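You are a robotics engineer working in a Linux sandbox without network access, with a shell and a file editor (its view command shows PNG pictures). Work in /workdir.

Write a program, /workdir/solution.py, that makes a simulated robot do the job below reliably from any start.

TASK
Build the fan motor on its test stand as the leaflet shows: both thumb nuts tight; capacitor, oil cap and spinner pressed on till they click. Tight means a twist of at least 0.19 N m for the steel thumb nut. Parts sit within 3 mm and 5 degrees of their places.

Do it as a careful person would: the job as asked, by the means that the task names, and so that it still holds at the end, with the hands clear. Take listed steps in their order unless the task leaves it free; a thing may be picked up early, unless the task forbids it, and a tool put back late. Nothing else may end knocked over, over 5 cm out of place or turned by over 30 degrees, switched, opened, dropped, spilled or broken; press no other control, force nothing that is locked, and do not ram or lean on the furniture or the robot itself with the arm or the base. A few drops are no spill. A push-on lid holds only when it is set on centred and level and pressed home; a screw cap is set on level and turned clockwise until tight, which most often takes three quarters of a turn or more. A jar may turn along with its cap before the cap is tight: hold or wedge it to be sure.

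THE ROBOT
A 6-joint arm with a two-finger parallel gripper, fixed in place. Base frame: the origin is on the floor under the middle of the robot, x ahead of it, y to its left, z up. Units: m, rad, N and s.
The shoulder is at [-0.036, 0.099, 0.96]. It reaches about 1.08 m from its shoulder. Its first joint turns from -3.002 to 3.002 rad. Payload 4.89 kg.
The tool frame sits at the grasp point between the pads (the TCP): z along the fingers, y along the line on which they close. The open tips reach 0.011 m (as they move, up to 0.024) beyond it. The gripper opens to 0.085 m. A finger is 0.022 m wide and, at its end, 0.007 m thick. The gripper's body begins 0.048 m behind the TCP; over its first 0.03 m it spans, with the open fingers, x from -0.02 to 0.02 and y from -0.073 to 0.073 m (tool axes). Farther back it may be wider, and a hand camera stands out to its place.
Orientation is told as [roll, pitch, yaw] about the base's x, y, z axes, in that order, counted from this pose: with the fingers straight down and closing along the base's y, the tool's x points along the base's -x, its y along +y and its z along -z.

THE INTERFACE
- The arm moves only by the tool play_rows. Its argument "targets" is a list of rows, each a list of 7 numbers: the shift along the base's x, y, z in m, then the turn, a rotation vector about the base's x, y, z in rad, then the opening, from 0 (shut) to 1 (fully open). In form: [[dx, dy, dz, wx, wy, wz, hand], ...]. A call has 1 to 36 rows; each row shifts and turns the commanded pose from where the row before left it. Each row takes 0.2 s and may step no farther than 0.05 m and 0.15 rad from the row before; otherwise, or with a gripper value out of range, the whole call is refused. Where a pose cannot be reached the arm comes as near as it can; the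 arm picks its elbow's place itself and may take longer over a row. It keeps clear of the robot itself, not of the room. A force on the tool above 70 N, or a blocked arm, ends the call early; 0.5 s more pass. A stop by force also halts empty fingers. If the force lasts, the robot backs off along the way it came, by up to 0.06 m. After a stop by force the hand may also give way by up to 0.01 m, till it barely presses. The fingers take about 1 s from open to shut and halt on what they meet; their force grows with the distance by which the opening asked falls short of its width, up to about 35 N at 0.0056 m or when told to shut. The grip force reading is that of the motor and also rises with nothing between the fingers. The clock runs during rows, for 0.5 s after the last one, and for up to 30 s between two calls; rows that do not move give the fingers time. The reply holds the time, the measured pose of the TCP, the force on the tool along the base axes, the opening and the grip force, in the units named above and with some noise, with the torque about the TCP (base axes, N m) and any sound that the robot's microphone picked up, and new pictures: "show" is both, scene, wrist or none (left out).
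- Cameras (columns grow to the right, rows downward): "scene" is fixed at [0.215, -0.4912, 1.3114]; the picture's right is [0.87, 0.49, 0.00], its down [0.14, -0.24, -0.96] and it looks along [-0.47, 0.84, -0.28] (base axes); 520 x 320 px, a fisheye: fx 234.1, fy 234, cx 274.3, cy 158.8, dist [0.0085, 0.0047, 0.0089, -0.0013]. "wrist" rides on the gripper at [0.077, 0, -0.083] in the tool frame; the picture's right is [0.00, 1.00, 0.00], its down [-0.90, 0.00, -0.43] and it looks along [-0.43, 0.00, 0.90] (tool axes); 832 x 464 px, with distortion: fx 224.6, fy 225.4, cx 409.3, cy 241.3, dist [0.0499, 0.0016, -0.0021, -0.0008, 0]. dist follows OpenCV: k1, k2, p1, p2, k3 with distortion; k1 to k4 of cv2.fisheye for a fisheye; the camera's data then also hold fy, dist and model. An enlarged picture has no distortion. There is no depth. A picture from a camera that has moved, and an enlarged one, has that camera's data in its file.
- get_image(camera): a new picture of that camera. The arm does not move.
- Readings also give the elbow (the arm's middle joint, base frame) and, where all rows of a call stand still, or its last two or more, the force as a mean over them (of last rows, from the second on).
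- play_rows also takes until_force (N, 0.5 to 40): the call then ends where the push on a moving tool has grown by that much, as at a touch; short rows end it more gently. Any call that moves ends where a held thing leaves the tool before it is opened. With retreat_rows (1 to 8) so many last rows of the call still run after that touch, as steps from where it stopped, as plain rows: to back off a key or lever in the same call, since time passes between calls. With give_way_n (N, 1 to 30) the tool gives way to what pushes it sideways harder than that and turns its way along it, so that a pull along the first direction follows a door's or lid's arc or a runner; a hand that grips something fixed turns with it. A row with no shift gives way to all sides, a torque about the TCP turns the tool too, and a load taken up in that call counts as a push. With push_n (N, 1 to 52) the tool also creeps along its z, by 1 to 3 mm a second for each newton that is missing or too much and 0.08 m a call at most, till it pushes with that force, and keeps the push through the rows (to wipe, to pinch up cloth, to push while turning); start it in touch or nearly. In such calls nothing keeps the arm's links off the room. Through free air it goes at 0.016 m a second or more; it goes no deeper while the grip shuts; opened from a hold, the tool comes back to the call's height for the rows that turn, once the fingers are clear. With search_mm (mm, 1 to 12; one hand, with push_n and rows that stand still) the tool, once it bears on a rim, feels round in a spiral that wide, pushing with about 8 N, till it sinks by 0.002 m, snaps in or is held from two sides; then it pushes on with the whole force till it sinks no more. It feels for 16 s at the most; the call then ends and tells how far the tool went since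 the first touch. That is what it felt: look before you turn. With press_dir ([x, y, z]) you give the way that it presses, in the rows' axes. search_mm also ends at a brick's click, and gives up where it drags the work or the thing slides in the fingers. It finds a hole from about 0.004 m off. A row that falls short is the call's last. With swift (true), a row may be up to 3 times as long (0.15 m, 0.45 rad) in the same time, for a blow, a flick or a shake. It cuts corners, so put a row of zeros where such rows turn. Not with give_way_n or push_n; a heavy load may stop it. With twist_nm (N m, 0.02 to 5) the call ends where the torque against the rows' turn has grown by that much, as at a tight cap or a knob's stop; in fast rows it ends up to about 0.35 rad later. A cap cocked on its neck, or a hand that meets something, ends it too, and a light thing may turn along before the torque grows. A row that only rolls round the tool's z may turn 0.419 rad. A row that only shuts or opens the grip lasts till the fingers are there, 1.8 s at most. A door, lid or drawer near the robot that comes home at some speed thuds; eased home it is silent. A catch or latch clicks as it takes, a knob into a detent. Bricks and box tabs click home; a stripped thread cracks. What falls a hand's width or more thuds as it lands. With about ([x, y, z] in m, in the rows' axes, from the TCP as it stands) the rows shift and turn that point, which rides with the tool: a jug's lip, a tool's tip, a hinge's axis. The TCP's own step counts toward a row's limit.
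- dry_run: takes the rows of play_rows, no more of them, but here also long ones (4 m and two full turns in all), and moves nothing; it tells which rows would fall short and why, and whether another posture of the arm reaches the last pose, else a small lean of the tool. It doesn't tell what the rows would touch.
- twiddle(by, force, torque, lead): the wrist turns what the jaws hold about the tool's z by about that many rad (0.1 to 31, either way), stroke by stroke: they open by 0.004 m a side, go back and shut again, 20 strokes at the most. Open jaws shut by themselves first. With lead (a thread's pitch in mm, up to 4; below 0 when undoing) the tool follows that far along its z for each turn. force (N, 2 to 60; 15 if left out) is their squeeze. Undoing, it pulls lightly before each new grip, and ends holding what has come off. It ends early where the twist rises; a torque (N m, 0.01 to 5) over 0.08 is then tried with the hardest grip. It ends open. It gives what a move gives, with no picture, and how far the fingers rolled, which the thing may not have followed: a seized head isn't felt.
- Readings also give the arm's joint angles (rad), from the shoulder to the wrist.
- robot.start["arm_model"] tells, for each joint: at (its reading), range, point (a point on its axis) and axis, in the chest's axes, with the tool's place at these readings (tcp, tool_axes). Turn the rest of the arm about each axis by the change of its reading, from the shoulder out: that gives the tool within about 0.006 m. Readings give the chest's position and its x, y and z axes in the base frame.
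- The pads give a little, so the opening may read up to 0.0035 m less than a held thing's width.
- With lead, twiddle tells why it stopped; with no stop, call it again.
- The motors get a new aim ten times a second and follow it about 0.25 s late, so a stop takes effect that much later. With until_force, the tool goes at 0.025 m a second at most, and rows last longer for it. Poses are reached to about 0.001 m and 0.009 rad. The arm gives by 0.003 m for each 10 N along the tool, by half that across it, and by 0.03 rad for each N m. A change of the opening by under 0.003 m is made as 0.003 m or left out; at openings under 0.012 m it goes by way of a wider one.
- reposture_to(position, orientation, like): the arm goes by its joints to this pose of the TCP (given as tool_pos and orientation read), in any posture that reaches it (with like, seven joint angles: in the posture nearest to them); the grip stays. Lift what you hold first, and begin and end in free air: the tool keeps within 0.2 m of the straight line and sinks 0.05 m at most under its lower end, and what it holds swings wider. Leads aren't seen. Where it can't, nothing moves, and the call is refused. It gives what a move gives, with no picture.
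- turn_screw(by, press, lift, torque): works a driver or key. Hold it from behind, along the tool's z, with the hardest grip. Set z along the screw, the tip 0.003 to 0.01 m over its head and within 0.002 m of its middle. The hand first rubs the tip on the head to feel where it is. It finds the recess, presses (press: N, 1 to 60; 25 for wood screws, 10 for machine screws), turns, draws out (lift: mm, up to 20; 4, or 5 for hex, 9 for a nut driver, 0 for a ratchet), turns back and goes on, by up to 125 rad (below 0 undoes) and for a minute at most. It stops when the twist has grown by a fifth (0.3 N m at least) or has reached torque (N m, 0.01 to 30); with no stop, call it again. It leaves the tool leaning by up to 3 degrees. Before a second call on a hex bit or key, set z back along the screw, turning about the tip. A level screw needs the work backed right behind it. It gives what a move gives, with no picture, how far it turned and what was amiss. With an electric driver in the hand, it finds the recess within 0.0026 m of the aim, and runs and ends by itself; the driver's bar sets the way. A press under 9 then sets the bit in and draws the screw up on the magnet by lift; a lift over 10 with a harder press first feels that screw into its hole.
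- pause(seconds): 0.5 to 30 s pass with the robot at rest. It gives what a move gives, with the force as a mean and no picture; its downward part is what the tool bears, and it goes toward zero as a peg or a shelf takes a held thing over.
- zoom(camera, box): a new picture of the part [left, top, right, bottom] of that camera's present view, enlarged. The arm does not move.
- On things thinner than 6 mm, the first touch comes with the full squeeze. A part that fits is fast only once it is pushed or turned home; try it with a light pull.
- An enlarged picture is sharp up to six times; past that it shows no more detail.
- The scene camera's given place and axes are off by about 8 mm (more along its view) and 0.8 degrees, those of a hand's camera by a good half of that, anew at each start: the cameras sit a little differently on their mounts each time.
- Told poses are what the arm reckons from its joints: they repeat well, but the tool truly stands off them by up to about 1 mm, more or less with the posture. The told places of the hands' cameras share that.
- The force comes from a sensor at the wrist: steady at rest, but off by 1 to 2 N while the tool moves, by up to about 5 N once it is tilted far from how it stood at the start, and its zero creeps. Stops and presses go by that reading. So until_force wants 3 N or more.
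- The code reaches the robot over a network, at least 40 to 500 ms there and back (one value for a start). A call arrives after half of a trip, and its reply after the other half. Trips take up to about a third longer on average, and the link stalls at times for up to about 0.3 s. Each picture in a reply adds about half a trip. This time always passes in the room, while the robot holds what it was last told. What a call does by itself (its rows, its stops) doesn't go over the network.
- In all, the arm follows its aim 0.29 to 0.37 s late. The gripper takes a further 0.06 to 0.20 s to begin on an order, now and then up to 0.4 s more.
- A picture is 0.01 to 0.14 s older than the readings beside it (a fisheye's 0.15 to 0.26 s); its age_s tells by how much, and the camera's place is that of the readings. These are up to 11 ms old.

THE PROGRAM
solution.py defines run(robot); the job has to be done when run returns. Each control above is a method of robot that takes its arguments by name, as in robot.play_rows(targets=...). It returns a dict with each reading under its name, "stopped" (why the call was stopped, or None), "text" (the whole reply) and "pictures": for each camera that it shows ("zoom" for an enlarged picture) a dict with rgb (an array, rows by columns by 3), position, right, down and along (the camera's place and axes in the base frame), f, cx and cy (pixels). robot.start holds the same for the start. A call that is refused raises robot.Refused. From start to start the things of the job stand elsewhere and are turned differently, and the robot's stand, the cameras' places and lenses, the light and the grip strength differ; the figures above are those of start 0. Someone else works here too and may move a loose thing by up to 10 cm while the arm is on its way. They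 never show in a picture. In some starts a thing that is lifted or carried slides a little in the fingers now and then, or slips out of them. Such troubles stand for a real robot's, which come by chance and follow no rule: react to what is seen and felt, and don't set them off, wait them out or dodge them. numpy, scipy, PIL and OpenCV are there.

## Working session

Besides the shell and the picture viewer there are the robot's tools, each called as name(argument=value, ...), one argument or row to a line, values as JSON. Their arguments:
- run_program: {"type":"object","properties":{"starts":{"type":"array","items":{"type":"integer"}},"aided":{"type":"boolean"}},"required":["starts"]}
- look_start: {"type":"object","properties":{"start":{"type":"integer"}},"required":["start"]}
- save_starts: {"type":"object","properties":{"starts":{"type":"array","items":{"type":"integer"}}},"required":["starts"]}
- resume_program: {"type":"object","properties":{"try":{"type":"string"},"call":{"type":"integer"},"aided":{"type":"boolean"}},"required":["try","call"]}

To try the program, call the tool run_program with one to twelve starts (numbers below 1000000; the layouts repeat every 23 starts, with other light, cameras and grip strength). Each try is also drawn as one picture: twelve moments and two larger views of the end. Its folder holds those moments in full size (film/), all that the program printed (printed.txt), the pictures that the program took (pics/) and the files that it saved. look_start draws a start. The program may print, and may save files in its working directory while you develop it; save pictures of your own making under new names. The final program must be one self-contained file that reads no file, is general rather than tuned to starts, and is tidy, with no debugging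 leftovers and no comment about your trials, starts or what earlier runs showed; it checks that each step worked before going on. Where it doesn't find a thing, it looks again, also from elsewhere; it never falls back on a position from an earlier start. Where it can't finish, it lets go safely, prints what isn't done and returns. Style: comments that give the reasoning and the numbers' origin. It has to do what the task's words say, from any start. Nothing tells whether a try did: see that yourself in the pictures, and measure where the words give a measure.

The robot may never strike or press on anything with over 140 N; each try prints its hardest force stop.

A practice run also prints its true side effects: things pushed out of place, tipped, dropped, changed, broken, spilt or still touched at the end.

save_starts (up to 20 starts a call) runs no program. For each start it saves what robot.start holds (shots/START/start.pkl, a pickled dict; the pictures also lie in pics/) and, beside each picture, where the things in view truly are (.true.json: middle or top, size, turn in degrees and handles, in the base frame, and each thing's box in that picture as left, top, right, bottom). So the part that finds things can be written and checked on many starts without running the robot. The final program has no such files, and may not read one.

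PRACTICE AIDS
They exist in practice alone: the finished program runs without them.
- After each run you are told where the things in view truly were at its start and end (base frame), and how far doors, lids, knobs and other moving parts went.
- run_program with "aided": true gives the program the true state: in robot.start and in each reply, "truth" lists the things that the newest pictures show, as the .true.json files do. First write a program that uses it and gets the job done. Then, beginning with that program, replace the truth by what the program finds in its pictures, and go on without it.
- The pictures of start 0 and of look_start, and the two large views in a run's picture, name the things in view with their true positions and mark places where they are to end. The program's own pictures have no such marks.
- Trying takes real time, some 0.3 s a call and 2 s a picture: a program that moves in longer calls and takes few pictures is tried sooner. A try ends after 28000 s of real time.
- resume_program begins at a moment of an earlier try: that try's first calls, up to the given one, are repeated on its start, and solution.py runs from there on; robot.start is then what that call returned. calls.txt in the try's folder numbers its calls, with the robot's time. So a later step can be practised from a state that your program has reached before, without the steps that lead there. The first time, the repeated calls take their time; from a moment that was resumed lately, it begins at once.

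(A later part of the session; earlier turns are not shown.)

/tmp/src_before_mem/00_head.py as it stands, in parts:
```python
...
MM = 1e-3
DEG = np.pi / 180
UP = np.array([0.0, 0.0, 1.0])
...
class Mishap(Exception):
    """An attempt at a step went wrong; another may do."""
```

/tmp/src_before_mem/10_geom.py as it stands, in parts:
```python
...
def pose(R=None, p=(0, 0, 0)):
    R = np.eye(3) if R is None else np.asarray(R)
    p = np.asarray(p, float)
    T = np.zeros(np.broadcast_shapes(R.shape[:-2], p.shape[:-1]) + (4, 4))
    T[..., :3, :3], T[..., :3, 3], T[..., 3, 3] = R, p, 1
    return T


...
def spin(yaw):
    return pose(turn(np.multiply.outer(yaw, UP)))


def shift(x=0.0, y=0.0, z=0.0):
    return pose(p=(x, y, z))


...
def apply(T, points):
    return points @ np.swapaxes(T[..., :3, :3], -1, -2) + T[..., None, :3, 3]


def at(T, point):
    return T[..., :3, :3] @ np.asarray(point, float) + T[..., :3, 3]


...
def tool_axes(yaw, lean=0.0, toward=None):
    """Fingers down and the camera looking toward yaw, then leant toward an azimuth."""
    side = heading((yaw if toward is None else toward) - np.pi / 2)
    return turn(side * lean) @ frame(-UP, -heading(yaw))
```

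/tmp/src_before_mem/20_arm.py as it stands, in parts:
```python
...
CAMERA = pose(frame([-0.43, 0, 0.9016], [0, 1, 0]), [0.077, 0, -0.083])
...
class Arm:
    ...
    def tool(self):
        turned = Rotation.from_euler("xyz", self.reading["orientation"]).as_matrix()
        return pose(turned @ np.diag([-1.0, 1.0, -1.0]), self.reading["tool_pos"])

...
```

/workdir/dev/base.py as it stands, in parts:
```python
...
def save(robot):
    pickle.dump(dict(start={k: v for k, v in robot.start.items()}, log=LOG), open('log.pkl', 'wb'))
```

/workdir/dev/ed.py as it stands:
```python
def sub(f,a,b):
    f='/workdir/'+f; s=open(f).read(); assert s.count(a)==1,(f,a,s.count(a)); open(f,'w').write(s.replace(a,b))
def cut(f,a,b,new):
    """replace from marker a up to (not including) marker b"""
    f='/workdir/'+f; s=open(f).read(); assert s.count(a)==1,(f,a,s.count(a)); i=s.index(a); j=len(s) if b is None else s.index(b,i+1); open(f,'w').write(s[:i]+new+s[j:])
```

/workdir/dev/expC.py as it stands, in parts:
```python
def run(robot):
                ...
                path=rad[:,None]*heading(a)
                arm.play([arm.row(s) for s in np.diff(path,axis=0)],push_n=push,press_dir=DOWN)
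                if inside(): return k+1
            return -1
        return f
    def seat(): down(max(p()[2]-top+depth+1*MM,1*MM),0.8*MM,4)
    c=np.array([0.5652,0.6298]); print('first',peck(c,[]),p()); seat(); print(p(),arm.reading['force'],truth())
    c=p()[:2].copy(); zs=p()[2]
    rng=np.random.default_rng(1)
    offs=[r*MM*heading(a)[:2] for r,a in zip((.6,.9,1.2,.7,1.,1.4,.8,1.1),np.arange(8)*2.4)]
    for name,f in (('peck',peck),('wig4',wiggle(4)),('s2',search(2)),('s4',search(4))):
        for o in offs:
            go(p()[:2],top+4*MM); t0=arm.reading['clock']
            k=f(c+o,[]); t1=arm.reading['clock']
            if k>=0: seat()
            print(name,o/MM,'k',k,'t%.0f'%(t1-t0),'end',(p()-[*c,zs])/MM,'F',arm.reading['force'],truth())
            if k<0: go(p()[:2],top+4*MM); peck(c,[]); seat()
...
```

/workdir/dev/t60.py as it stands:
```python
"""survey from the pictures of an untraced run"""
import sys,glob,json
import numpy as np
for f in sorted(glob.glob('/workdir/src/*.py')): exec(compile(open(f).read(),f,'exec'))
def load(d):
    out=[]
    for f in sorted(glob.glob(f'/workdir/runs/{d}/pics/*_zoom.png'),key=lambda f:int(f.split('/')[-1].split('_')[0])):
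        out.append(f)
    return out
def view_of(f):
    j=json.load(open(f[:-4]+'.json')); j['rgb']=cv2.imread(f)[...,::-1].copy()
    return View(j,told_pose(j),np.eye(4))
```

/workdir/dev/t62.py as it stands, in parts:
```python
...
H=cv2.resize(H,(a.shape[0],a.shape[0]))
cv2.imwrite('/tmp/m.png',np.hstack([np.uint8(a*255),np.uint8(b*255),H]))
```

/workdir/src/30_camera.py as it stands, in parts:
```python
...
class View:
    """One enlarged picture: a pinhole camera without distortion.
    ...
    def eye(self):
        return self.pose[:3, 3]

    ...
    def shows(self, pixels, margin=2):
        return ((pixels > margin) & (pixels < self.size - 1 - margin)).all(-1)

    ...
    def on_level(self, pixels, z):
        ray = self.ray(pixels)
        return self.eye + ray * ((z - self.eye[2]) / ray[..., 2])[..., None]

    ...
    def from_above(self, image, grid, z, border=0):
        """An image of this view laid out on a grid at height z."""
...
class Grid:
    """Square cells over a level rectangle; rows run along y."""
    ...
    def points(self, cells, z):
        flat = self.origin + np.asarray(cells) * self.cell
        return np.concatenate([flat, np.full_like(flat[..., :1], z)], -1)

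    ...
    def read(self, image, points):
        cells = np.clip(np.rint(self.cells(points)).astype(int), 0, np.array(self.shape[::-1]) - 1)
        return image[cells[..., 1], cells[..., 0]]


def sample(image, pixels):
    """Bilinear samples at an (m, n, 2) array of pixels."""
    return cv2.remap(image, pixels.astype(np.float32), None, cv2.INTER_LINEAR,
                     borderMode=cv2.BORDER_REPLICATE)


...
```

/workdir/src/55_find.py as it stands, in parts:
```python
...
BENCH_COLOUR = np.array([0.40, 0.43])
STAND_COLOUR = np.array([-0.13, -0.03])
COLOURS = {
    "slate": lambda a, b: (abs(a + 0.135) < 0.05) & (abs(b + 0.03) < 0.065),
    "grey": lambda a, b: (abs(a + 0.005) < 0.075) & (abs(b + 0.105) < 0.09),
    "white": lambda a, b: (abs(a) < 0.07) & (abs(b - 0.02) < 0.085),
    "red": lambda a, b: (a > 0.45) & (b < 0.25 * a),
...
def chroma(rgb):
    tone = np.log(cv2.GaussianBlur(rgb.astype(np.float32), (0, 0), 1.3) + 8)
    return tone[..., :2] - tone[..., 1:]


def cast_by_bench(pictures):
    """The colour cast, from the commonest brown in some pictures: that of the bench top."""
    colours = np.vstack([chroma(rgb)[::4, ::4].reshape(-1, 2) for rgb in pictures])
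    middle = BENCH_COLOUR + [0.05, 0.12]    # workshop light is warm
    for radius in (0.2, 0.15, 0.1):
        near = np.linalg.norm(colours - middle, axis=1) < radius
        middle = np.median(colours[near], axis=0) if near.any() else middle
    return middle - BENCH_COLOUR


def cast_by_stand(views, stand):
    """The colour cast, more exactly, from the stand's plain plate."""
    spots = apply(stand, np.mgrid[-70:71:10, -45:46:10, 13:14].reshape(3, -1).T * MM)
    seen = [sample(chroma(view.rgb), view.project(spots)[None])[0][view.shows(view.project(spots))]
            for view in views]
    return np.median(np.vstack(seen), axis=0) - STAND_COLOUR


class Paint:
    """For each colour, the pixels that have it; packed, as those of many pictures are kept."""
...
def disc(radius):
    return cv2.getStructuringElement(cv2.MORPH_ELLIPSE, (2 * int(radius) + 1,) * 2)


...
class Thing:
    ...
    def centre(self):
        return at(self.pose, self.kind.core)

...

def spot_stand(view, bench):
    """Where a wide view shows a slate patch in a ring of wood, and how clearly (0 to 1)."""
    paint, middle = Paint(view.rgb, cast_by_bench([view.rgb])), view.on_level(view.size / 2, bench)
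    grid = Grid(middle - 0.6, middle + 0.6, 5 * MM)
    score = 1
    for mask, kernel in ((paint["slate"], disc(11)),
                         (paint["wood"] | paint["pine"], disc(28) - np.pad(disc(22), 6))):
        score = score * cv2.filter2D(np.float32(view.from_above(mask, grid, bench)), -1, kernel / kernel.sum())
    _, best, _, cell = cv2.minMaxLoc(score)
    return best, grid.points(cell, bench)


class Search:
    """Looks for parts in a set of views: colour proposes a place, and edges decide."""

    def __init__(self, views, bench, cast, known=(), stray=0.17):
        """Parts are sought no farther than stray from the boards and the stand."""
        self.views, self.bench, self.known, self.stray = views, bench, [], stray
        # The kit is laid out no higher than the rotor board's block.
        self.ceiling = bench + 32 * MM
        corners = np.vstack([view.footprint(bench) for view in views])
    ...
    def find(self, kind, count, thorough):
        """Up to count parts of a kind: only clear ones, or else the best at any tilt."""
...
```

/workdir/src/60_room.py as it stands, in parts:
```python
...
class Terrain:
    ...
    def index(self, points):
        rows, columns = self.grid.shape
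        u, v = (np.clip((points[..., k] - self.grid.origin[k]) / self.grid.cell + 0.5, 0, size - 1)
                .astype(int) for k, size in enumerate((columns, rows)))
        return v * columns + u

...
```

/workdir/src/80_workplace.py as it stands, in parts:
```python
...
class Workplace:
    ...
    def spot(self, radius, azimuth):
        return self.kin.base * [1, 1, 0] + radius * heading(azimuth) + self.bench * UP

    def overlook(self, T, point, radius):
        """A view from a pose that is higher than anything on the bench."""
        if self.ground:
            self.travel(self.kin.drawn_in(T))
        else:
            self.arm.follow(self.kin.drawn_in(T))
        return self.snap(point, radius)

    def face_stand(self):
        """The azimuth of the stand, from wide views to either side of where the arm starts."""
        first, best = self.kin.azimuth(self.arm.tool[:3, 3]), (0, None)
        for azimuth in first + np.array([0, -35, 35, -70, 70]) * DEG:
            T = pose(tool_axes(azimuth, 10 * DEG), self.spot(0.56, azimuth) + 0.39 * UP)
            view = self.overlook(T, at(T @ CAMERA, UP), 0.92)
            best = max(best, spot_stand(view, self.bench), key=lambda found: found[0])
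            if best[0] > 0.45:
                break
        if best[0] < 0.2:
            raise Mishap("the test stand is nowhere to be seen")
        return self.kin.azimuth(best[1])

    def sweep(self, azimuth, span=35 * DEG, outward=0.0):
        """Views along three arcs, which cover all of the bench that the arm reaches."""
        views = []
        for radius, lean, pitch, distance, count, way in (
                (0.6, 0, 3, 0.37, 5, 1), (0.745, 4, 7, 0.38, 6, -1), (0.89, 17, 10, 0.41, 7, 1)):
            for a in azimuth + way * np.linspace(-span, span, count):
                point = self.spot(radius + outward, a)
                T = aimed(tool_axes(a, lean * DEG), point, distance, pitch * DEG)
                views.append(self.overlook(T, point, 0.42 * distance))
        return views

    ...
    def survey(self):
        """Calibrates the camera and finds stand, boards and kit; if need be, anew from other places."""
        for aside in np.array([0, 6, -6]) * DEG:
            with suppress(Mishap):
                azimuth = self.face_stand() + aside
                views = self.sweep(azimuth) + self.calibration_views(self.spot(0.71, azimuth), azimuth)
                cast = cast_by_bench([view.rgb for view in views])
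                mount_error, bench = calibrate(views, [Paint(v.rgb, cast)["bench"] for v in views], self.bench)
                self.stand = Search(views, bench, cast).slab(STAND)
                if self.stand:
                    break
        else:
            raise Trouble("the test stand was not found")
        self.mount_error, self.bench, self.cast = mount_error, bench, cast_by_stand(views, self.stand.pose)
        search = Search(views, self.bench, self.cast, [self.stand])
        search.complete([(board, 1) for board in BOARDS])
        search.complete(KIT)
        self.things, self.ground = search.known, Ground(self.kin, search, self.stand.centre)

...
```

save_starts(
  starts=[2080,2081,2082,2083,2084,2085,2086,2087,2088,2089,2090,2091,2092,2093,2094,2095,2096,2097,2098,2099],
)

```text
shots/2080: start.pkl, pics/000_scene.true.json, pics/000_wrist.true.json
shots/2081: start.pkl, pics/000_scene.true.json, pics/000_wrist.true.json
shots/2082: start.pkl, pics/000_scene.true.json, pics/000_wrist.true.json
shots/2083: start.pkl, pics/000_scene.true.json, pics/000_wrist.true.json
shots/2084: start.pkl, pics/000_scene.true.json, pics/000_wrist.true.json
shots/2085: start.pkl, pics/000_scene.true.json, pics/000_wrist.true.json
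shots/2086: start.pkl, pics/000_scene.true.json, pics/000_wrist.true.json
shots/2087: start.pkl, pics/000_scene.true.json, pics/000_wrist.true.json
shots/2088: start.pkl, pics/000_scene.true.json, pics/000_wrist.true.json
shots/2089: start.pkl, pics/000_scene.true.json, pics/000_wrist.true.json
shots/2090: start.pkl, pics/000_scene.true.json, pics/000_wrist.true.json
shots/2091: start.pkl, pics/000_scene.true.json, pics/000_wrist.true.json
shots/2092: start.pkl, pics/000_scene.true.json, pics/000_wrist.true.json
shots/2093: start.pkl, pics/000_scene.true.json, pics/000_wrist.true.json
shots/2094: start.pkl, pics/000_scene.true.json, pics/000_wrist.true.json
shots/2095: start.pkl, pics/000_scene.true.json, pics/000_wrist.true.json
shots/2096: start.pkl, pics/000_scene.true.json, pics/000_wrist.true.json
shots/2097: start.pkl, pics/000_scene.true.json, pics/000_wrist.true.json
shots/2098: start.pkl, pics/000_scene.true.json, pics/000_wrist.true.json
shots/2099: start.pkl, pics/000_scene.true.json, pics/000_wrist.true.json
```

save_starts(
  starts=[2100,2101,2102,2103,2104,2105,2106,2107,2108,2109,2110,2111,2112,2113,2114,2115,2116,2117,2118,2119],
)

```text
shots/2100: start.pkl, pics/000_scene.true.json, pics/000_wrist.true.json
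shots/2101: start.pkl, pics/000_scene.true.json, pics/000_wrist.true.json
shots/2102: start.pkl, pics/000_scene.true.json, pics/000_wrist.true.json
shots/2103: start.pkl, pics/000_scene.true.json, pics/000_wrist.true.json
shots/2104: start.pkl, pics/000_scene.true.json, pics/000_wrist.true.json
shots/2105: start.pkl, pics/000_scene.true.json, pics/000_wrist.true.json
shots/2106: start.pkl, pics/000_scene.true.json, pics/000_wrist.true.json
shots/2107: start.pkl, pics/000_scene.true.json, pics/000_wrist.true.json
shots/2108: start.pkl, pics/000_scene.true.json, pics/000_wrist.true.json
shots/2109: start.pkl, pics/000_scene.true.json, pics/000_wrist.true.json
shots/2110: start.pkl, pics/000_scene.true.json, pics/000_wrist.true.json
shots/2111: start.pkl, pics/000_scene.true.json, pics/000_wrist.true.json
shots/2112: start.pkl, pics/000_scene.true.json, pics/000_wrist.true.json
shots/2113: start.pkl, pics/000_scene.true.json, pics/000_wrist.true.json
shots/2114: start.pkl, pics/000_scene.true.json, pics/000_wrist.true.json
shots/2115: start.pkl, pics/000_scene.true.json, pics/000_wrist.true.json
shots/2116: start.pkl, pics/000_scene.true.json, pics/000_wrist.true.json
shots/2117: start.pkl, pics/000_scene.true.json, pics/000_wrist.true.json
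shots/2118: start.pkl, pics/000_scene.true.json, pics/000_wrist.true.json
shots/2119: start.pkl, pics/000_scene.true.json, pics/000_wrist.true.json
```

save_starts(
  starts=[2120,2121,2122,2123,2124,2125,2126,2127,2128,2129,2130,2131,2132,2133,2134,2135,2136,2137,2138,2139],
)

```text
shots/2120: start.pkl, pics/000_scene.true.json, pics/000_wrist.true.json
shots/2121: start.pkl, pics/000_scene.true.json, pics/000_wrist.true.json
shots/2122: start.pkl, pics/000_scene.true.json, pics/000_wrist.true.json
shots/2123: start.pkl, pics/000_scene.true.json, pics/000_wrist.true.json
shots/2124: start.pkl, pics/000_scene.true.json, pics/000_wrist.true.json
shots/2125: start.pkl, pics/000_scene.true.json, pics/000_wrist.true.json
shots/2126: start.pkl, pics/000_scene.true.json, pics/000_wrist.true.json
shots/2127: start.pkl, pics/000_scene.true.json, pics/000_wrist.true.json
shots/2128: start.pkl, pics/000_scene.true.json, pics/000_wrist.true.json
shots/2129: start.pkl, pics/000_scene.true.json, pics/000_wrist.true.json
shots/2130: start.pkl, pics/000_scene.true.json, pics/000_wrist.true.json
shots/2131: start.pkl, pics/000_scene.true.json, pics/000_wrist.true.json
shots/2132: start.pkl, pics/000_scene.true.json, pics/000_wrist.true.json
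shots/2133: start.pkl, pics/000_scene.true.json, pics/000_wrist.true.json
shots/2134: start.pkl, pics/000_scene.true.json, pics/000_wrist.true.json
shots/2135: start.pkl, pics/000_scene.true.json, pics/000_wrist.true.json
shots/2136: start.pkl, pics/000_scene.true.json, pics/000_wrist.true.json
shots/2137: start.pkl, pics/000_scene.true.json, pics/000_wrist.true.json
shots/2138: start.pkl, pics/000_scene.true.json, pics/000_wrist.true.json
shots/2139: start.pkl, pics/000_scene.true.json, pics/000_wrist.true.json
```

```bash
cd /workdir && cat > dev/t64.py <<'E'
exec(open('/workdir/dev/t60.py').read())
import os
R=[]
for n in sorted(int(x) for x in os.listdir('/workdir/shots') if x.isdigit()):
    f=f'/workdir/shots/{n}/pics/000_wrist.png'
    t=json.load(open(f[:-4]+'.true.json')); t=t if isinstance(t,list) else t.get('things',t)
    x=[x for x in t if x['name']=='motor test stand'][0]
    T=shift(*x['centre'][:2],x['foot_top_z'][0])@spin(x['yaw']*DEG)
    v=view_of(f)
    spots=apply(T,np.mgrid[-55:56:10,-35:36:10,13:14].reshape(3,-1).T*MM)
    q=(spots-v.eye)@v.pose[:3,:3]; fl=q[:,:2]/q[:,2:]; px=fl*(1+.05*(fl**2).sum(1,keepdims=True))*v.f+v.centre
    ok=v.shows(px)
    if ok.sum()<10: print(n,'unseen'); continue
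    c=np.median(sample(chroma(v.rgb),px[None])[0][ok],0)-STAND_COLOUR
    lum=np.median(sample(v.rgb,px[None])[0][ok],0)[1]
    g=v.rgb[...,1].astype(np.float32); noise=np.median(abs(g-cv2.GaussianBlur(g,(0,0),1)))
    sharp=np.percentile(abs(cv2.Laplacian(cv2.GaussianBlur(g,(0,0),.7),-1)),99.5)/np.percentile(abs(cv2.Laplacian(cv2.GaussianBlur(g,(0,0),2.5),-1)),99.5)
    R.append([n,*c,lum,np.median(g),noise,sharp,(v.rgb.max(2)>250).mean()])
R=np.array(R); np.save('/workdir/dev/lights.npy',R); np.set_printoptions(suppress=True,precision=3,linewidth=150)
print(len(R))
for k,nm in enumerate('a b platelum medlum noise sharp sat'.split(),1):
    o=np.argsort(R[:,k]); print(nm,'median %.3f'%np.median(R[:,k]),'low',[(int(R[i,0]),round(float(R[i,k]),3)) for i in o[:5]],'high',[(int(R[i,0]),round(float(R[i,k]),3)) for i in o[::-1][:6]])
E
export OMP_NUM_THREADS=1 OPENBLAS_NUM_THREADS=1; python3 dev/t64.py
```

```text
2017 unseen
162
a median 0.056 low [(2063, -0.073), (2018, 0.004), (2056, 0.01), (2050, 0.01), (2005, 0.011)] high [(2072, 0.282), (2035, 0.266), (2095, 0.248), (2038, 0.242), (2093, 0.214), (15, 0.213)]
b median 0.135 low [(6, 0.011), (2063, 0.035), (2103, 0.046), (2123, 0.049), (2057, 0.053)] high [(2015, 0.211), (2115, 0.208), (4, 0.206), (2061, 0.206), (2, 0.204), (2008, 0.203)]
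platelum median 122.750 low [(2072, 41.0), (2035, 51.0), (2093, 52.0), (2095, 56.0), (2038, 59.0)] high [(2028, 208.5), (2116, 196.0), (13, 191.0), (2023, 186.0), (2105, 185.0), (2097, 185.0)]
medlum median 86.000 low [(2111, 57.0), (2008, 59.0), (2089, 60.0), (2100, 63.0), (2069, 64.0)] high [(2123, 114.0), (2044, 111.0), (2076, 108.0), (2022, 108.0), (2131, 108.0), (2114, 107.0)]
noise median 0.878 low [(2011, 0.538), (2113, 0.539), (2010, 0.563), (2095, 0.578), (2022, 0.58)] high [(4, 1.562), (2129, 1.56), (2033, 1.558), (2053, 1.547), (2051, 1.518), (2050, 1.474)]
sharp median 5.585 low [(6, 3.713), (2106, 3.715), (2019, 3.746), (2101, 3.757), (2083, 3.773)] high [(2070, 7.692), (2013, 7.617), (11, 7.598), (2094, 7.552), (2125, 7.543), (7, 7.501)]
sat median 0.025 low [(2008, 0.0), (2000, 0.0), (2040, 0.0), (2096, 0.0), (2065, 0.0)] high [(2075, 0.097), (15, 0.091), (2090, 0.086), (2104, 0.084), (2043, 0.082), (2027, 0.081)]
```

```bash
cd /workdir && cat > dev/t65.py <<'E'
exec(open('/workdir/dev/t60.py').read())
R=np.load('/workdir/dev/lights.npy')
o=np.argsort(R[:,1]); print([(int(R[i,0]),int(R[i,0])%23,round(float(R[i,1]),2),round(float(R[i,2]),2)) for i in o[::-1][:16]])
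ns=[int(R[i,0]) for i in list(o[::-1][:14])+list(o[:2])]
ims=[cv2.putText(cv2.resize(cv2.imread(f'/workdir/shots/{n}/pics/000_wrist.png'),(312,174),interpolation=cv2.INTER_AREA),str(n),(4,16),0,.6,(0,255,0),2) for n in ns]
cv2.imwrite('/tmp/m.png',np.vstack([np.hstack(ims[i:i+4]) for i in range(0,16,4)]))
E
python3 dev/t65.py
```

```text
[(2072, 2, 0.28, 0.16), (2035, 11, 0.27, 0.19), (2095, 2, 0.25, 0.17), (2038, 14, 0.24, 0.2), (2093, 0, 0.21, 0.16), (15, 15, 0.21, 0.14), (2060, 13, 0.14, 0.11), (2090, 20, 0.13, 0.2), (2083, 13, 0.13, 0.15), (2, 2, 0.13, 0.2), (2110, 17, 0.13, 0.15), (2041, 17, 0.13, 0.18), (2096, 3, 0.13, 0.19), (2115, 22, 0.13, 0.21), (7, 7, 0.12, 0.17), (2008, 7, 0.12, 0.2)]
```

View /tmp/m.png

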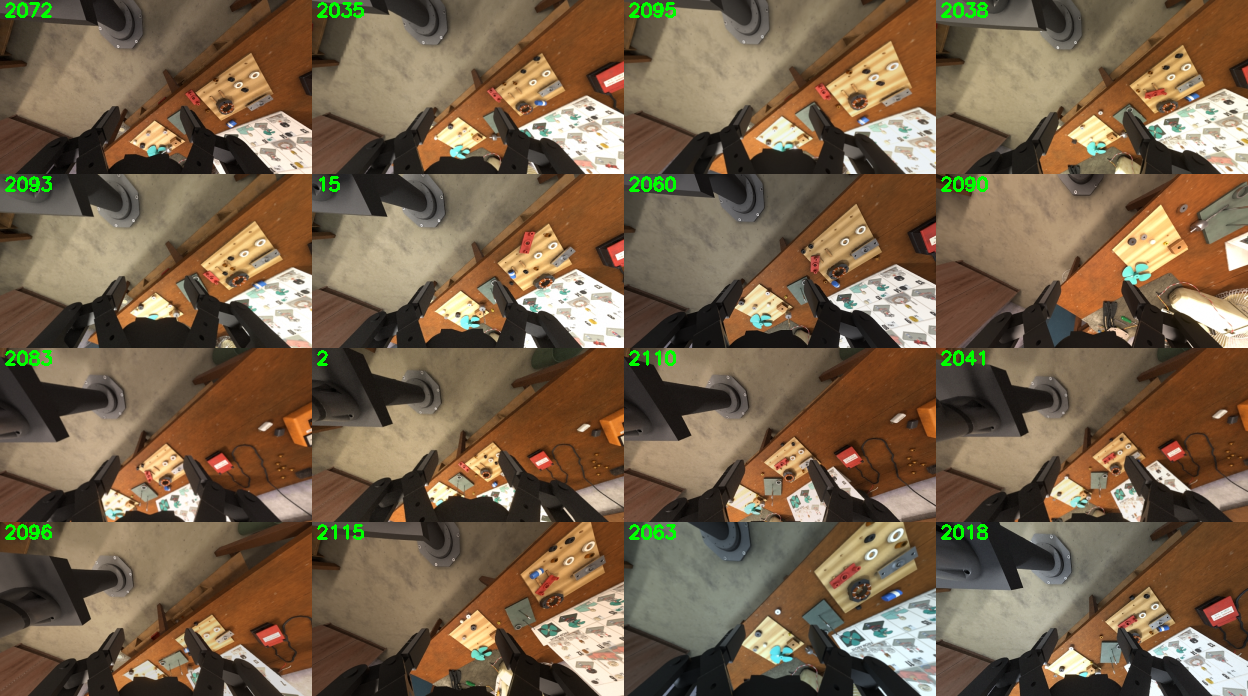

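```bash
cd /workdir && cat dev/ed.py && python3 - <<'E'
exec(open('dev/ed.py').read())
p='src/55_find.py'; s=open(p).read()
old=s[s.index('def cast_by_bench'):s.index('def cast_by_stand')]
new='''def cast_by_bench(pictures):
    """The colour cast, from the brown of the bench top in some pictures. In warm light the boards
    have that brown, so it is taken where the colours of boards and stand show beside it."""
    def near(middle, radius):
        return np.linalg.norm(colours - middle, axis=1) < radius

    colours = np.vstack([chroma(rgb)[::8, ::8].reshape(-1, 2) for rgb in pictures])
    colours = colours[::len(pictures)]
    middle = BENCH_COLOUR + max(np.mgrid[-0.3:0.5:21j, -0.3:0.5:21j].reshape(2, -1).T, key=lambda cast: np.prod(
        [near(colour + cast, 0.08).mean() for colour in (BENCH_COLOUR, BOARD_COLOUR, STAND_COLOUR)]))
    for radius in (0.15, 0.1):
        middle = np.median(colours[near(middle, radius)], axis=0) if near(middle, radius).any() else middle
    return middle - BENCH_COLOUR


'''
s=s.replace(old,new).replace('STAND_COLOUR = np','BOARD_COLOUR = np.array([0.16, 0.27])\nSTAND_COLOUR = np')
open(p,'w').write(s)
E
cat > dev/t66.py <<'E'
exec(open('/workdir/dev/t60.py').read())
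import pickle,time
data=pickle.load(open('/workdir/dev/casts.pkl','rb')); rng=np.random.default_rng(0)
def tint(v,d):
    v=View(dict(rgb=np.uint8(np.clip(v.rgb*np.exp([d[0],0,-d[1]]).astype(np.float32),0,255)),f=v.f,cx=v.centre[0],cy=v.centre[1]),v.told,np.eye(4)); return v
E1=[];E2=[];S=[]
for n,D in data.items():
    base=[view_of(f) for f in D['files']]; out=[]
    for d in [np.zeros(2)]+[rng.uniform(-.25,.25,2) for _ in range(2)]:
        vs=[tint(v,d) for v in base]; true=cast_by_stand(vs[D['k']:],D['T'])
        t=time.time(); e=cast_by_bench([v.rgb for v in vs[D['k']:]])-true; t=time.time()-t
        w=cast_by_bench([vs[0].rgb])-true; sc,p=spot_stand(vs[0],.76); miss=np.linalg.norm((p-D['T'][:3,3])[:2])
        E1.append(e);E2.append(w);S.append([sc,miss])
        out.append('[%5.2f %5.2f] %6.3f %6.3f w %6.3f %6.3f %.2f %.2f'%(*true,*e,*w,sc,miss))
    bad=np.abs(E1[-3:]).max()>.04 or np.abs(E2[-3:]).max()>.065 or max(s[1] for s in S[-3:])>.06 or min(s[0] for s in S[-3:])<.45
    if bad or n==1017: print(n,' | '.join(out),flush=True)
for E in (np.array(E1),np.array(E2)): print(E.mean(0),E.std(0),abs(E).max(0),' plain',E[::3].mean(0),E[::3].std(0))
print(t)
E
export OMP_NUM_THREADS=1 OPENBLAS_NUM_THREADS=1; time python3 dev/t66.py
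```

```text
def sub(f,a,b):
    f='/workdir/'+f; s=open(f).read(); assert s.count(a)==1,(f,a,s.count(a)); open(f,'w').write(s.replace(a,b))
def cut(f,a,b,new):
    """replace from marker a up to (not including) marker b"""
    f='/workdir/'+f; s=open(f).read(); assert s.count(a)==1,(f,a,s.count(a)); i=s.index(a); j=len(s) if b is None else s.index(b,i+1); open(f,'w').write(s[:i]+new+s[j:])
1023 [ 0.06  0.15]  0.002 -0.013 w  0.021  0.045 0.97 0.01 | [ 0.12  0.05]  0.003  0.005 w  0.024  0.061 0.96 0.01 | [-0.15 -0.06] -0.002  0.014 w  0.016  0.071 0.64 0.01
1021 [ 0.09  0.18] -0.003 -0.006 w  0.010  0.038 0.91 0.02 | [ 0.10  0.38] -0.002 -0.025 w  0.009  0.007 0.92 0.02 | [ 0.23 -0.05] -0.004  0.007 w  0.015  0.064 0.41 0.03
1020 [ 0.03  0.13]  0.009  0.019 w  0.016  0.048 0.64 0.05 | [ 0.19 -0.08]  0.007  0.045 w  0.022  0.073 0.56 0.05 | [ 0.13 -0.01]  0.005  0.033 w  0.021  0.068 0.62 0.05
1017 [ 0.23  0.23] -0.009  0.028 w  0.001  0.058 0.79 0.03 | [ 0.28  0.18] -0.013  0.026 w -0.012  0.026 0.93 0.03 | [ 0.46  0.44] -0.002  0.005 w  0.008  0.036 0.93 0.03
1008 [ 0.05  0.13]  0.003 -0.018 w  0.019  0.036 0.82 0.03 | [-0.00 -0.01]  0.001  0.000 w  0.019  0.056 0.81 0.03 | [-0.14  0.17]  0.002 -0.009 w -0.159 -0.349 0.00 1.22
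1005 [ 0.03  0.13]  0.002 -0.028 w  0.010  0.004 0.91 0.01 | [-0.01  0.34]  0.002 -0.042 w  0.008 -0.012 0.91 0.01 | [ 0.01  0.10]  0.003 -0.024 w  0.012  0.012 0.91 0.01
40 [ 0.09  0.14]  0.001  0.012 w  0.009  0.034 0.55 0.05 | [ 0.23  0.17]  0.003  0.011 w -0.174 -0.338 0.00 1.14 | [-0.01  0.11] -0.003  0.013 w -0.173 -0.335 0.00 1.14
33 [ 0.07  0.08] -0.003  0.004 w -0.174 -0.327 0.00 1.18 | [ 0.26 -0.08] -0.004  0.018 w  0.018  0.045 0.54 0.07 | [ 0.23 -0.12] -0.003  0.032 w  0.015  0.046 0.54 0.07
32 [ 0.05  0.08] -0.001 -0.024 w  0.010  0.014 0.90 0.02 | [-0.01  0.05] -0.001 -0.017 w  0.011  0.020 0.91 0.02 | [ 0.04  0.30]  0.001 -0.040 w  0.013  0.001 0.91 0.02
5 [ 0.08  0.13] -0.013  0.025 w -0.006  0.043 0.96 0.01 | [ 0.17 -0.01] -0.011  0.054 w -0.001  0.068 0.95 0.01 | [ 0.03  0.32] -0.012  0.007 w -0.005  0.026 0.96 0.01
[-0.00118001  0.00031031] [0.00526732 0.01733401] [0.02111882 0.05414398]  plain [-0.00157504 -0.00182723] [0.00490602 0.01352946]
[0.00266791 0.01876074] [0.02900583 0.06061078] [0.17388235 0.34855347]  plain [0.00332381 0.02236076] [0.02560138 0.05154652]
0.5333139896392822
real	4m4.848s
user	3m56.055s
sys	0m8.275s
```

```bash
cd /workdir && python3 - <<'E'
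exec(open('dev/ed.py').read())
cut('src/55_find.py','def cast_by_bench','def cast_by_stand','''def cast_by_bench(pictures, guess):
    """The colour cast near a guess, from the commonest brown in some pictures: that of the bench top."""
    colours = np.vstack([chroma(rgb)[::4, ::4].reshape(-1, 2) for rgb in pictures])
    middle = BENCH_COLOUR + guess
    for radius in (0.15, 0.1, 0.1):
        near = np.linalg.norm(colours - middle, axis=1) < radius
        middle = np.median(colours[near], axis=0) if near.any() else middle
    return middle - BENCH_COLOUR


''')
sub('src/55_find.py','BOARD_COLOUR = np.array([0.16, 0.27])\n','')
sub('src/55_find.py','STAND_COLOUR = np.array([-0.13, -0.03])\n','''STAND_COLOUR = np.array([-0.13, -0.03])
# Guesses at the cast, round that of warm workshop light. Bench and boards differ by 0.29, so
# with these steps one guess always lies nearer to the bench's brown than to theirs.
CASTS = np.mgrid[-0.2:0.35:4j, -0.15:0.4:4j].reshape(2, -1).T
''')
cut('src/55_find.py','def spot_stand','class Search:','''def spot_stand(view, bench, guess):
    """How clearly (0 to 1) a wide view shows a slate patch in a ring of wood, where, and with which cast."""
    cast, middle = cast_by_bench([view.rgb], guess), view.on_level(view.size / 2, bench)
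    paint, grid, score = Paint(view.rgb, cast), Grid(middle - 0.6, middle + 0.6, 5 * MM), 1
    for mask, kernel in ((paint["slate"], disc(11)),
                         (paint["wood"] | paint["pine"], disc(28) - np.pad(disc(22), 6))):
        score = score * cv2.filter2D(np.float32(view.from_above(mask, grid, bench)), -1, kernel / kernel.sum())
    _, best, _, cell = cv2.minMaxLoc(score)
    return best, grid.points(cell, bench), cast


''')
cut('src/80_workplace.py','    def face_stand','    def sweep','''    def face_stand(self):
        """The azimuth of the stand and the colour cast, from wide views to either side of where the arm is."""
        first, finds = self.kin.azimuth(self.arm.tool[:3, 3]), []
        for azimuth in first + np.array([0, -35, 35, -70, 70]) * DEG:
            T = pose(tool_axes(azimuth, 10 * DEG), self.spot(0.56, azimuth) + 0.39 * UP)
            view = self.overlook(T, at(T @ CAMERA, UP), 0.92)
            finds += [spot_stand(view, self.bench, guess) for guess in CASTS]
            clearness, point, cast = max(finds, key=lambda find: find[0])
            if clearness > 0.45:
                break
        if clearness < 0.2:
            raise Mishap("the test stand is nowhere to be seen")
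        return self.kin.azimuth(point), cast

''')
sub('src/80_workplace.py','''                azimuth = self.face_stand() + aside
''','''                azimuth, cast = self.face_stand()
                azimuth += aside
''')
sub('src/80_workplace.py','cast_by_bench([view.rgb for view in views])','cast_by_bench([view.rgb for view in views], cast)')
E
python3 - <<'E'
s=open('/workdir/dev/t66.py').read()
a=s.index('        t=time.time(); e='); b=s.index('        E1.append')
s=s[:a]+'''        t=time.time(); F=[spot_stand(vs[0],.76,g) for g in CASTS]; t=time.time()-t
        sc,p,w=max(F,key=lambda f:f[0]); miss=np.linalg.norm((p-D['T'][:3,3])[:2])
        rival=max([f[0] for f in F if np.linalg.norm((f[1]-D['T'][:3,3])[:2])>.12]+[0]); RV.append(rival)
        e=cast_by_bench([v.rgb for v in vs[D['k']:]],w)-true; w=w-true
'''+s[b:]
s=s.replace('E1=[];','RV=[];E1=[];').replace('print(t)','print(t,"rival",np.sort(RV)[-8:],"least",np.sort([s[0] for s in S])[:8])').replace('>.065','>.08').replace('>.06 ','>.08 ')
open('/workdir/dev/t66.py','w').write(s)
E
export OMP_NUM_THREADS=1 OPENBLAS_NUM_THREADS=1; time python3 dev/t66.py
```

```text
1020 [ 0.03  0.13]  0.013  0.030 w  0.013  0.042 0.64 0.05 | [ 0.19 -0.08]  0.013  0.068 w  0.020  0.069 0.63 0.05 | [ 0.13 -0.01]  0.012  0.055 w  0.007  0.038 0.64 0.05
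1017 [ 0.23  0.23] -0.001  0.052 w -0.006  0.038 0.93 0.03 | [ 0.28  0.18] -0.006  0.052 w -0.007  0.044 0.92 0.03 | [ 0.46  0.44]  0.000  0.011 w -0.010 -0.018 0.93 0.03
1012 [ 0.09  0.16]  0.003  0.012 w  0.004  0.045 0.84 0.00 | [ 0.03  0.34]  0.003 -0.003 w  0.004  0.033 0.85 0.01 | [-0.04  0.22] -0.367 -0.274 w -0.253 -0.299 0.93 1.03
1009 [ 0.05  0.15]  0.005  0.022 w  0.003  0.010 0.85 0.02 | [ 0.02  0.29]  0.007  0.014 w  0.011  0.026 0.85 0.02 | [-0.08 -0.05]  0.001  0.052 w -0.002  0.032 0.84 0.02
1006 [ 0.06  0.12]  0.003  0.031 w  0.003  0.025 1.00 0.02 | [-0.01 -0.05]  0.000  0.061 w -0.004  0.024 1.00 0.02 | [ 0.11  0.32]  0.004  0.007 w  0.008  0.016 1.00 0.02
45 [ 0.03  0.12]  0.006  0.024 w  0.001 -0.008 0.88 0.01 | [ 0.12 -0.10]  0.003  0.046 w  0.001 -0.003 0.89 0.01 | [ 0.14  0.13]  0.007  0.039 w  0.003 -0.003 0.88 0.01
29 [ 0.08  0.20] -0.000  0.026 w  0.002  0.044 0.86 0.00 | [ 0.00  0.17] -0.001  0.041 w -0.005  0.029 0.86 0.00 | [ 0.29  0.23]  0.002  0.024 w  0.008  0.040 0.87 0.01
43 [ 0.10  0.20]  0.005  0.030 w -0.001  0.008 0.65 0.01 | [-0.01  0.09]  0.001  0.048 w -0.005  0.020 0.64 0.01 | [ 0.27  0.08]  0.003  0.035 w  0.001 -0.011 0.65 0.01
37 [ 0.05  0.09]  0.008  0.017 w  0.012  0.035 0.88 0.02 | [ 0.07  0.13]  0.009  0.022 w  0.005  0.015 0.89 0.01 | [ 0.21 -0.07]  0.009  0.041 w  0.011  0.038 0.89 0.01
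34 [ 0.04  0.11] -0.012 -0.077 w  0.129 -0.206 0.86 1.04 | [-0.16  0.19]  0.002 -0.017 w  0.004  0.008 0.83 0.01 | [-0.07  0.21] -0.013 -0.080 w  0.134 -0.205 0.86 1.04
33 [ 0.07  0.08] -0.000  0.019 w  0.007  0.026 0.53 0.07 | [ 0.26 -0.08] -0.230 -0.158 w -0.230 -0.166 0.57 1.02 | [ 0.23 -0.12]  0.001  0.057 w  0.015  0.046 0.54 0.07
5 [ 0.08  0.13] -0.007  0.041 w -0.001  0.053 0.96 0.01 | [ 0.17 -0.01] -0.008  0.069 w -0.012  0.034 0.96 0.01 | [ 0.03  0.32] -0.008  0.017 w -0.003  0.029 0.96 0.01
[-0.00248081  0.00653524] [0.03506131 0.03454825] [0.36658721 0.27367394]  plain [0.00125313 0.00782428] [0.00543737 0.02012679]
[0.00232864 0.00786214] [0.03264701 0.04335941] [0.25265317 0.2985627 ]  plain [0.0077615 0.0130137] [0.01922299 0.03669824]
1.1273410320281982 rival [0.73290098 0.73302102 0.75334162 0.84742117 0.86238378 0.86238378
 0.88841182 0.93410307] least [0.49082312 0.49794444 0.50917423 0.52704018 0.53816819 0.55303687
 0.55502975 0.55602628]
real	4m51.595s
user	4m48.597s
sys	0m2.688s
```

```bash
cd /workdir && python3 - <<'E'
exec(open('dev/ed.py').read())
cut('src/55_find.py','def cast_by_bench','def cast_by_stand','''def cast_by_bench(pictures):
    """The colour cast, from the brown of the bench top in some pictures. In warm light the boards
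    have that brown instead, so the colours of boards and stand must show along with it."""
    def near(colour, radius):
        return np.linalg.norm(colours - colour, axis=1) < radius

    colours = np.vstack([chroma(rgb)[::6, ::6].reshape(-1, 2)[::len(pictures)] for rgb in pictures])
    middle = BENCH_COLOUR + max(CASTS, key=lambda cast: np.prod(
        [near(colour + cast, 0.08).mean() for colour in (BENCH_COLOUR, BOARD_COLOUR, STAND_COLOUR)]))
    for radius in (0.2, 0.15, 0.1):
        middle = np.median(colours[near(middle, radius)], axis=0) if near(middle, radius).any() else middle
    return middle - BENCH_COLOUR


''')
cut('src/55_find.py','STAND_COLOUR = np.array([-0.13','COLOURS = {','''BOARD_COLOUR = np.array([0.16, 0.27])
STAND_COLOUR = np.array([-0.13, -0.03])
CASTS = np.mgrid[-0.2:0.45:14j, -0.15:0.45:13j].reshape(2, -1).T    # workshop light is mostly warm
''')
cut('src/55_find.py','def spot_stand','class Search:','''def spot_stand(view, bench):
    """Where a wide view shows a slate patch in a ring of wood, and how clearly (0 to 1)."""
    paint, middle = Paint(view.rgb, cast_by_bench([view.rgb])), view.on_level(view.size / 2, bench)
    grid = Grid(middle - 0.6, middle + 0.6, 5 * MM)
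    score = 1
    for mask, kernel in ((paint["slate"], disc(11)),
                         (paint["wood"] | paint["pine"], disc(28) - np.pad(disc(22), 6))):
        score = score * cv2.filter2D(np.float32(view.from_above(mask, grid, bench)), -1, kernel / kernel.sum())
    _, best, _, cell = cv2.minMaxLoc(score)
    return best, grid.points(cell, bench)


''')
cut('src/80_workplace.py','    def face_stand','    def sweep','''    def face_stand(self):
        """The azimuth of the stand, from wide views to either side of where the arm starts."""
        first, best = self.kin.azimuth(self.arm.tool[:3, 3]), (0, None)
        for azimuth in first + np.array([0, -35, 35, -70, 70]) * DEG:
            T = pose(tool_axes(azimuth, 10 * DEG), self.spot(0.56, azimuth) + 0.39 * UP)
            view = self.overlook(T, at(T @ CAMERA, UP), 0.92)
            best = max(best, spot_stand(view, self.bench), key=lambda found: found[0])
            if best[0] > 0.45:
                break
        if best[0] < 0.2:
            raise Mishap("the test stand is nowhere to be seen")
        return self.kin.azimuth(best[1])

''')
sub('src/80_workplace.py','''                azimuth, cast = self.face_stand()
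                azimuth += aside
''','''                azimuth = self.face_stand() + aside
''')
sub('src/80_workplace.py','cast_by_bench([view.rgb for view in views], cast)','cast_by_bench([view.rgb for view in views])')
s=open('/workdir/dev/t66.py').read()
a=s.index('        t=time.time(); F='); b=s.index('        E1.append')
s=s[:a]+'''        t=time.time(); e=cast_by_bench([v.rgb for v in vs[D['k']:]])-true; t=time.time()-t
        w=cast_by_bench([vs[0].rgb])-true; sc,p=spot_stand(vs[0],.76); miss=np.linalg.norm((p-D['T'][:3,3])[:2]); RV.append(0)
'''+s[b:]
s=s.replace('rng.uniform(-.25,.25,2)','rng.uniform(-.2,.25,2)').replace('default_rng(0)','default_rng(1)')
open('/workdir/dev/t66.py','w').write(s)
E
./build.sh; diff solution.py dev/final_candidate_1.py; export OMP_NUM_THREADS=1 OPENBLAS_NUM_THREADS=1; time python3 dev/t66.py
```

```text
845d844
< BOARD_COLOUR = np.array([0.16, 0.27])
847d845
< CASTS = np.mgrid[-0.2:0.45:14j, -0.15:0.45:13j].reshape(2, -1).T    # workshop light is mostly warm
870,877c868,870
<     """The colour cast, from the brown of the bench top in some pictures. In warm light the boards
<     have that brown instead, so the colours of boards and stand must show along with it."""
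<     def near(colour, radius):
<         return np.linalg.norm(colours - colour, axis=1) < radius
< 
<     colours = np.vstack([chroma(rgb)[::6, ::6].reshape(-1, 2)[::len(pictures)] for rgb in pictures])
<     middle = BENCH_COLOUR + max(CASTS, key=lambda cast: np.prod(
<         [near(colour + cast, 0.08).mean() for colour in (BENCH_COLOUR, BOARD_COLOUR, STAND_COLOUR)]))
---
>     """The colour cast, from the commonest brown in some pictures: that of the bench top."""
>     colours = np.vstack([chroma(rgb)[::4, ::4].reshape(-1, 2) for rgb in pictures])
>     middle = BENCH_COLOUR + [0.05, 0.12]    # workshop light is warm
879c872,873
<         middle = np.median(colours[near(middle, radius)], axis=0) if near(middle, radius).any() else middle
---
>         near = np.linalg.norm(colours - middle, axis=1) < radius
>         middle = np.median(colours[near], axis=0) if near.any() else middle
1022 [ 0.04  0.08] -0.004  0.001 w  0.010  0.044 0.49 0.02 | [-0.02  0.07] -0.004  0.007 w  0.010  0.050 0.49 0.02 | [ 0.20  0.07] -0.002  0.010 w  0.012  0.054 0.45 0.03
1017 [ 0.23  0.23] -0.004  0.045 w  0.002  0.059 0.79 0.03 | [ 0.44  0.34] -0.001  0.034 w  0.006  0.050 0.93 0.02 | [ 0.27  0.17] -0.006  0.055 w  0.003  0.073 0.10 0.05
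1016 [ 0.07  0.16]  0.014  0.017 w  0.017  0.035 1.00 0.00 | [-0.05  0.37]  0.013 -0.014 w  0.017  0.017 1.00 0.00 | [ 0.09  0.03]  0.014  0.044 w  0.017  0.048 0.98 0.01
1007 [ 0.09  0.19]  0.002  0.013 w  0.022  0.056 0.90 0.03 | [ 0.24  0.13]  0.005  0.031 w  0.028  0.074 0.29 0.05 | [-0.01  0.28]  0.001  0.006 w  0.020  0.052 0.93 0.02
1002 [ 0.09  0.12]  0.004  0.025 w  0.008  0.041 0.93 0.01 | [ 0.25 -0.03]  0.006  0.059 w  0.014  0.063 0.91 0.01 | [ 0.24  0.02]  0.006  0.052 w  0.013  0.058 0.93 0.01
1001 [ 0.10  0.15] -0.011  0.018 w  0.000  0.049 0.97 0.01 | [ 0.07  0.10] -0.010  0.037 w  0.000  0.062 0.96 0.01 | [ 0.20  0.04] -0.010  0.040 w  0.002  0.071 0.92 0.01
45 [ 0.03  0.12]  0.004  0.016 w  0.007  0.012 0.87 0.01 | [-0.06  0.25]  0.003  0.005 w  0.008  0.009 0.88 0.01 | [ 0.13 -0.01]  0.006  0.045 w  0.008  0.019 0.87 0.01
43 [ 0.10  0.20]  0.005  0.026 w  0.011  0.060 0.52 0.01 | [ 0.10  0.17]  0.006  0.053 w  0.013  0.084 0.10 0.73 | [-0.04  0.11]  0.003  0.049 w  0.013  0.092 0.13 0.72
40 [ 0.09  0.14]  0.003  0.023 w  0.009  0.035 0.55 0.05 | [ 0.30  0.28]  0.007  0.010 w  0.019  0.026 0.55 0.04 | [ 0.23  0.27]  0.006  0.010 w -0.172 -0.350 0.00 1.14
35 [-0.01  0.06] -0.017 -0.007 w -0.003  0.044 0.92 0.02 | [ 0.02 -0.06] -0.017  0.010 w -0.005  0.064 0.45 0.04 | [ 0.21  0.05] -0.014  0.007 w -0.002  0.061 0.55 0.04
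5 [ 0.08  0.13] -0.010  0.032 w -0.005  0.044 0.96 0.01 | [-0.10  0.08] -0.011  0.054 w -0.007  0.059 0.96 0.01 | [ 0.31  0.06] -0.009  0.051 w  0.001  0.058 0.96 0.01
[0.00033206 0.00586521] [0.00516088 0.02102708] [0.0174025  0.05881079]  plain [-0.00027841  0.00374159] [0.00518724 0.01589936]
[0.00658014 0.02792948] [0.01606008 0.03719008] [0.17234503 0.34989764]  plain [0.00704297 0.02974607] [0.00614145 0.01650228]
0.42037177085876465 rival [0 0 0 0 0 0 0 0] least [0.         0.10323042 0.10384343 0.12696293 0.29299137 0.44585711
 0.4473753  0.48627388]
real	3m32.952s
user	3m18.240s
sys	0m14.265s
```

```bash
cd /workdir && cat dev/t10.py | head -50
```

```text
from draw import *
import lib
lib.DEBUG='-v' in sys.argv
bp=pickle.load(open('dev/boards.pkl','rb'))
for n in [int(a) for a in sys.argv[1:] if a!='-v']:
    d=load(n); vs=d['survey']; fits=pickle.load(open(f'dev/cal/fit{n}.pkl','rb')); t0=time.time(); rep=[]
    S=Search(vs,d['z'],cast_by_bench([v.rgb for v in vs])); S.complete([(STAND,1)]); c2=cast_by_stand(vs,S.known[0].pose)
    S=Search(vs,d['z'],c2,S.known); S.complete([(b,1) for b in BOARDS]); t1=time.time(); S.complete(KIT); known=S.known
    for K,cnt in KIT:
        if sum(t.kind is K for t in known)<cnt: rep.append('MISSING '+K.name)
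    for K,T,t in [(kind_of(t['name']),T,t) for nm,T,s,t in fits]+[(BOARDS[k],bp[n,k],None) for k in (0,1)]:
        c=[th for th in known if th.kind is K]
        if not c: rep.append('no '+K.name); continue
        th=min(c,key=lambda th:np.linalg.norm(th.centre-at(T,K.core))); e=np.linalg.norm(th.centre-at(T,K.core))/MM; a=angle(T[:3,2-2*K.fixed],th.pose[:3,2-2*K.fixed])/DEG
        if K.reversible: a=min(a,180-a)
        if K is SPINNER: a=abs(angle(th.pose[:3,2],UP)/DEG-t['tilt']); e=max(0,e-4)
        if e>2 or a>4: rep.append('%s e%.1f a%.0f s%.2f'%(K.name,e,a,th.support))
    print(n,'t',round(t1-t0),round(time.time()-t1),' '.join('%s%d'%(t.kind.name.split()[-1][:3],100*t.support) for t in known if t.support<t.kind.clear+.03),rep,flush=True)
    pickle.dump((c2,[(t.kind.name,t.pose,t.support) for t in known]),open(f'dev/cal/found{n}.pkl','wb'))
```

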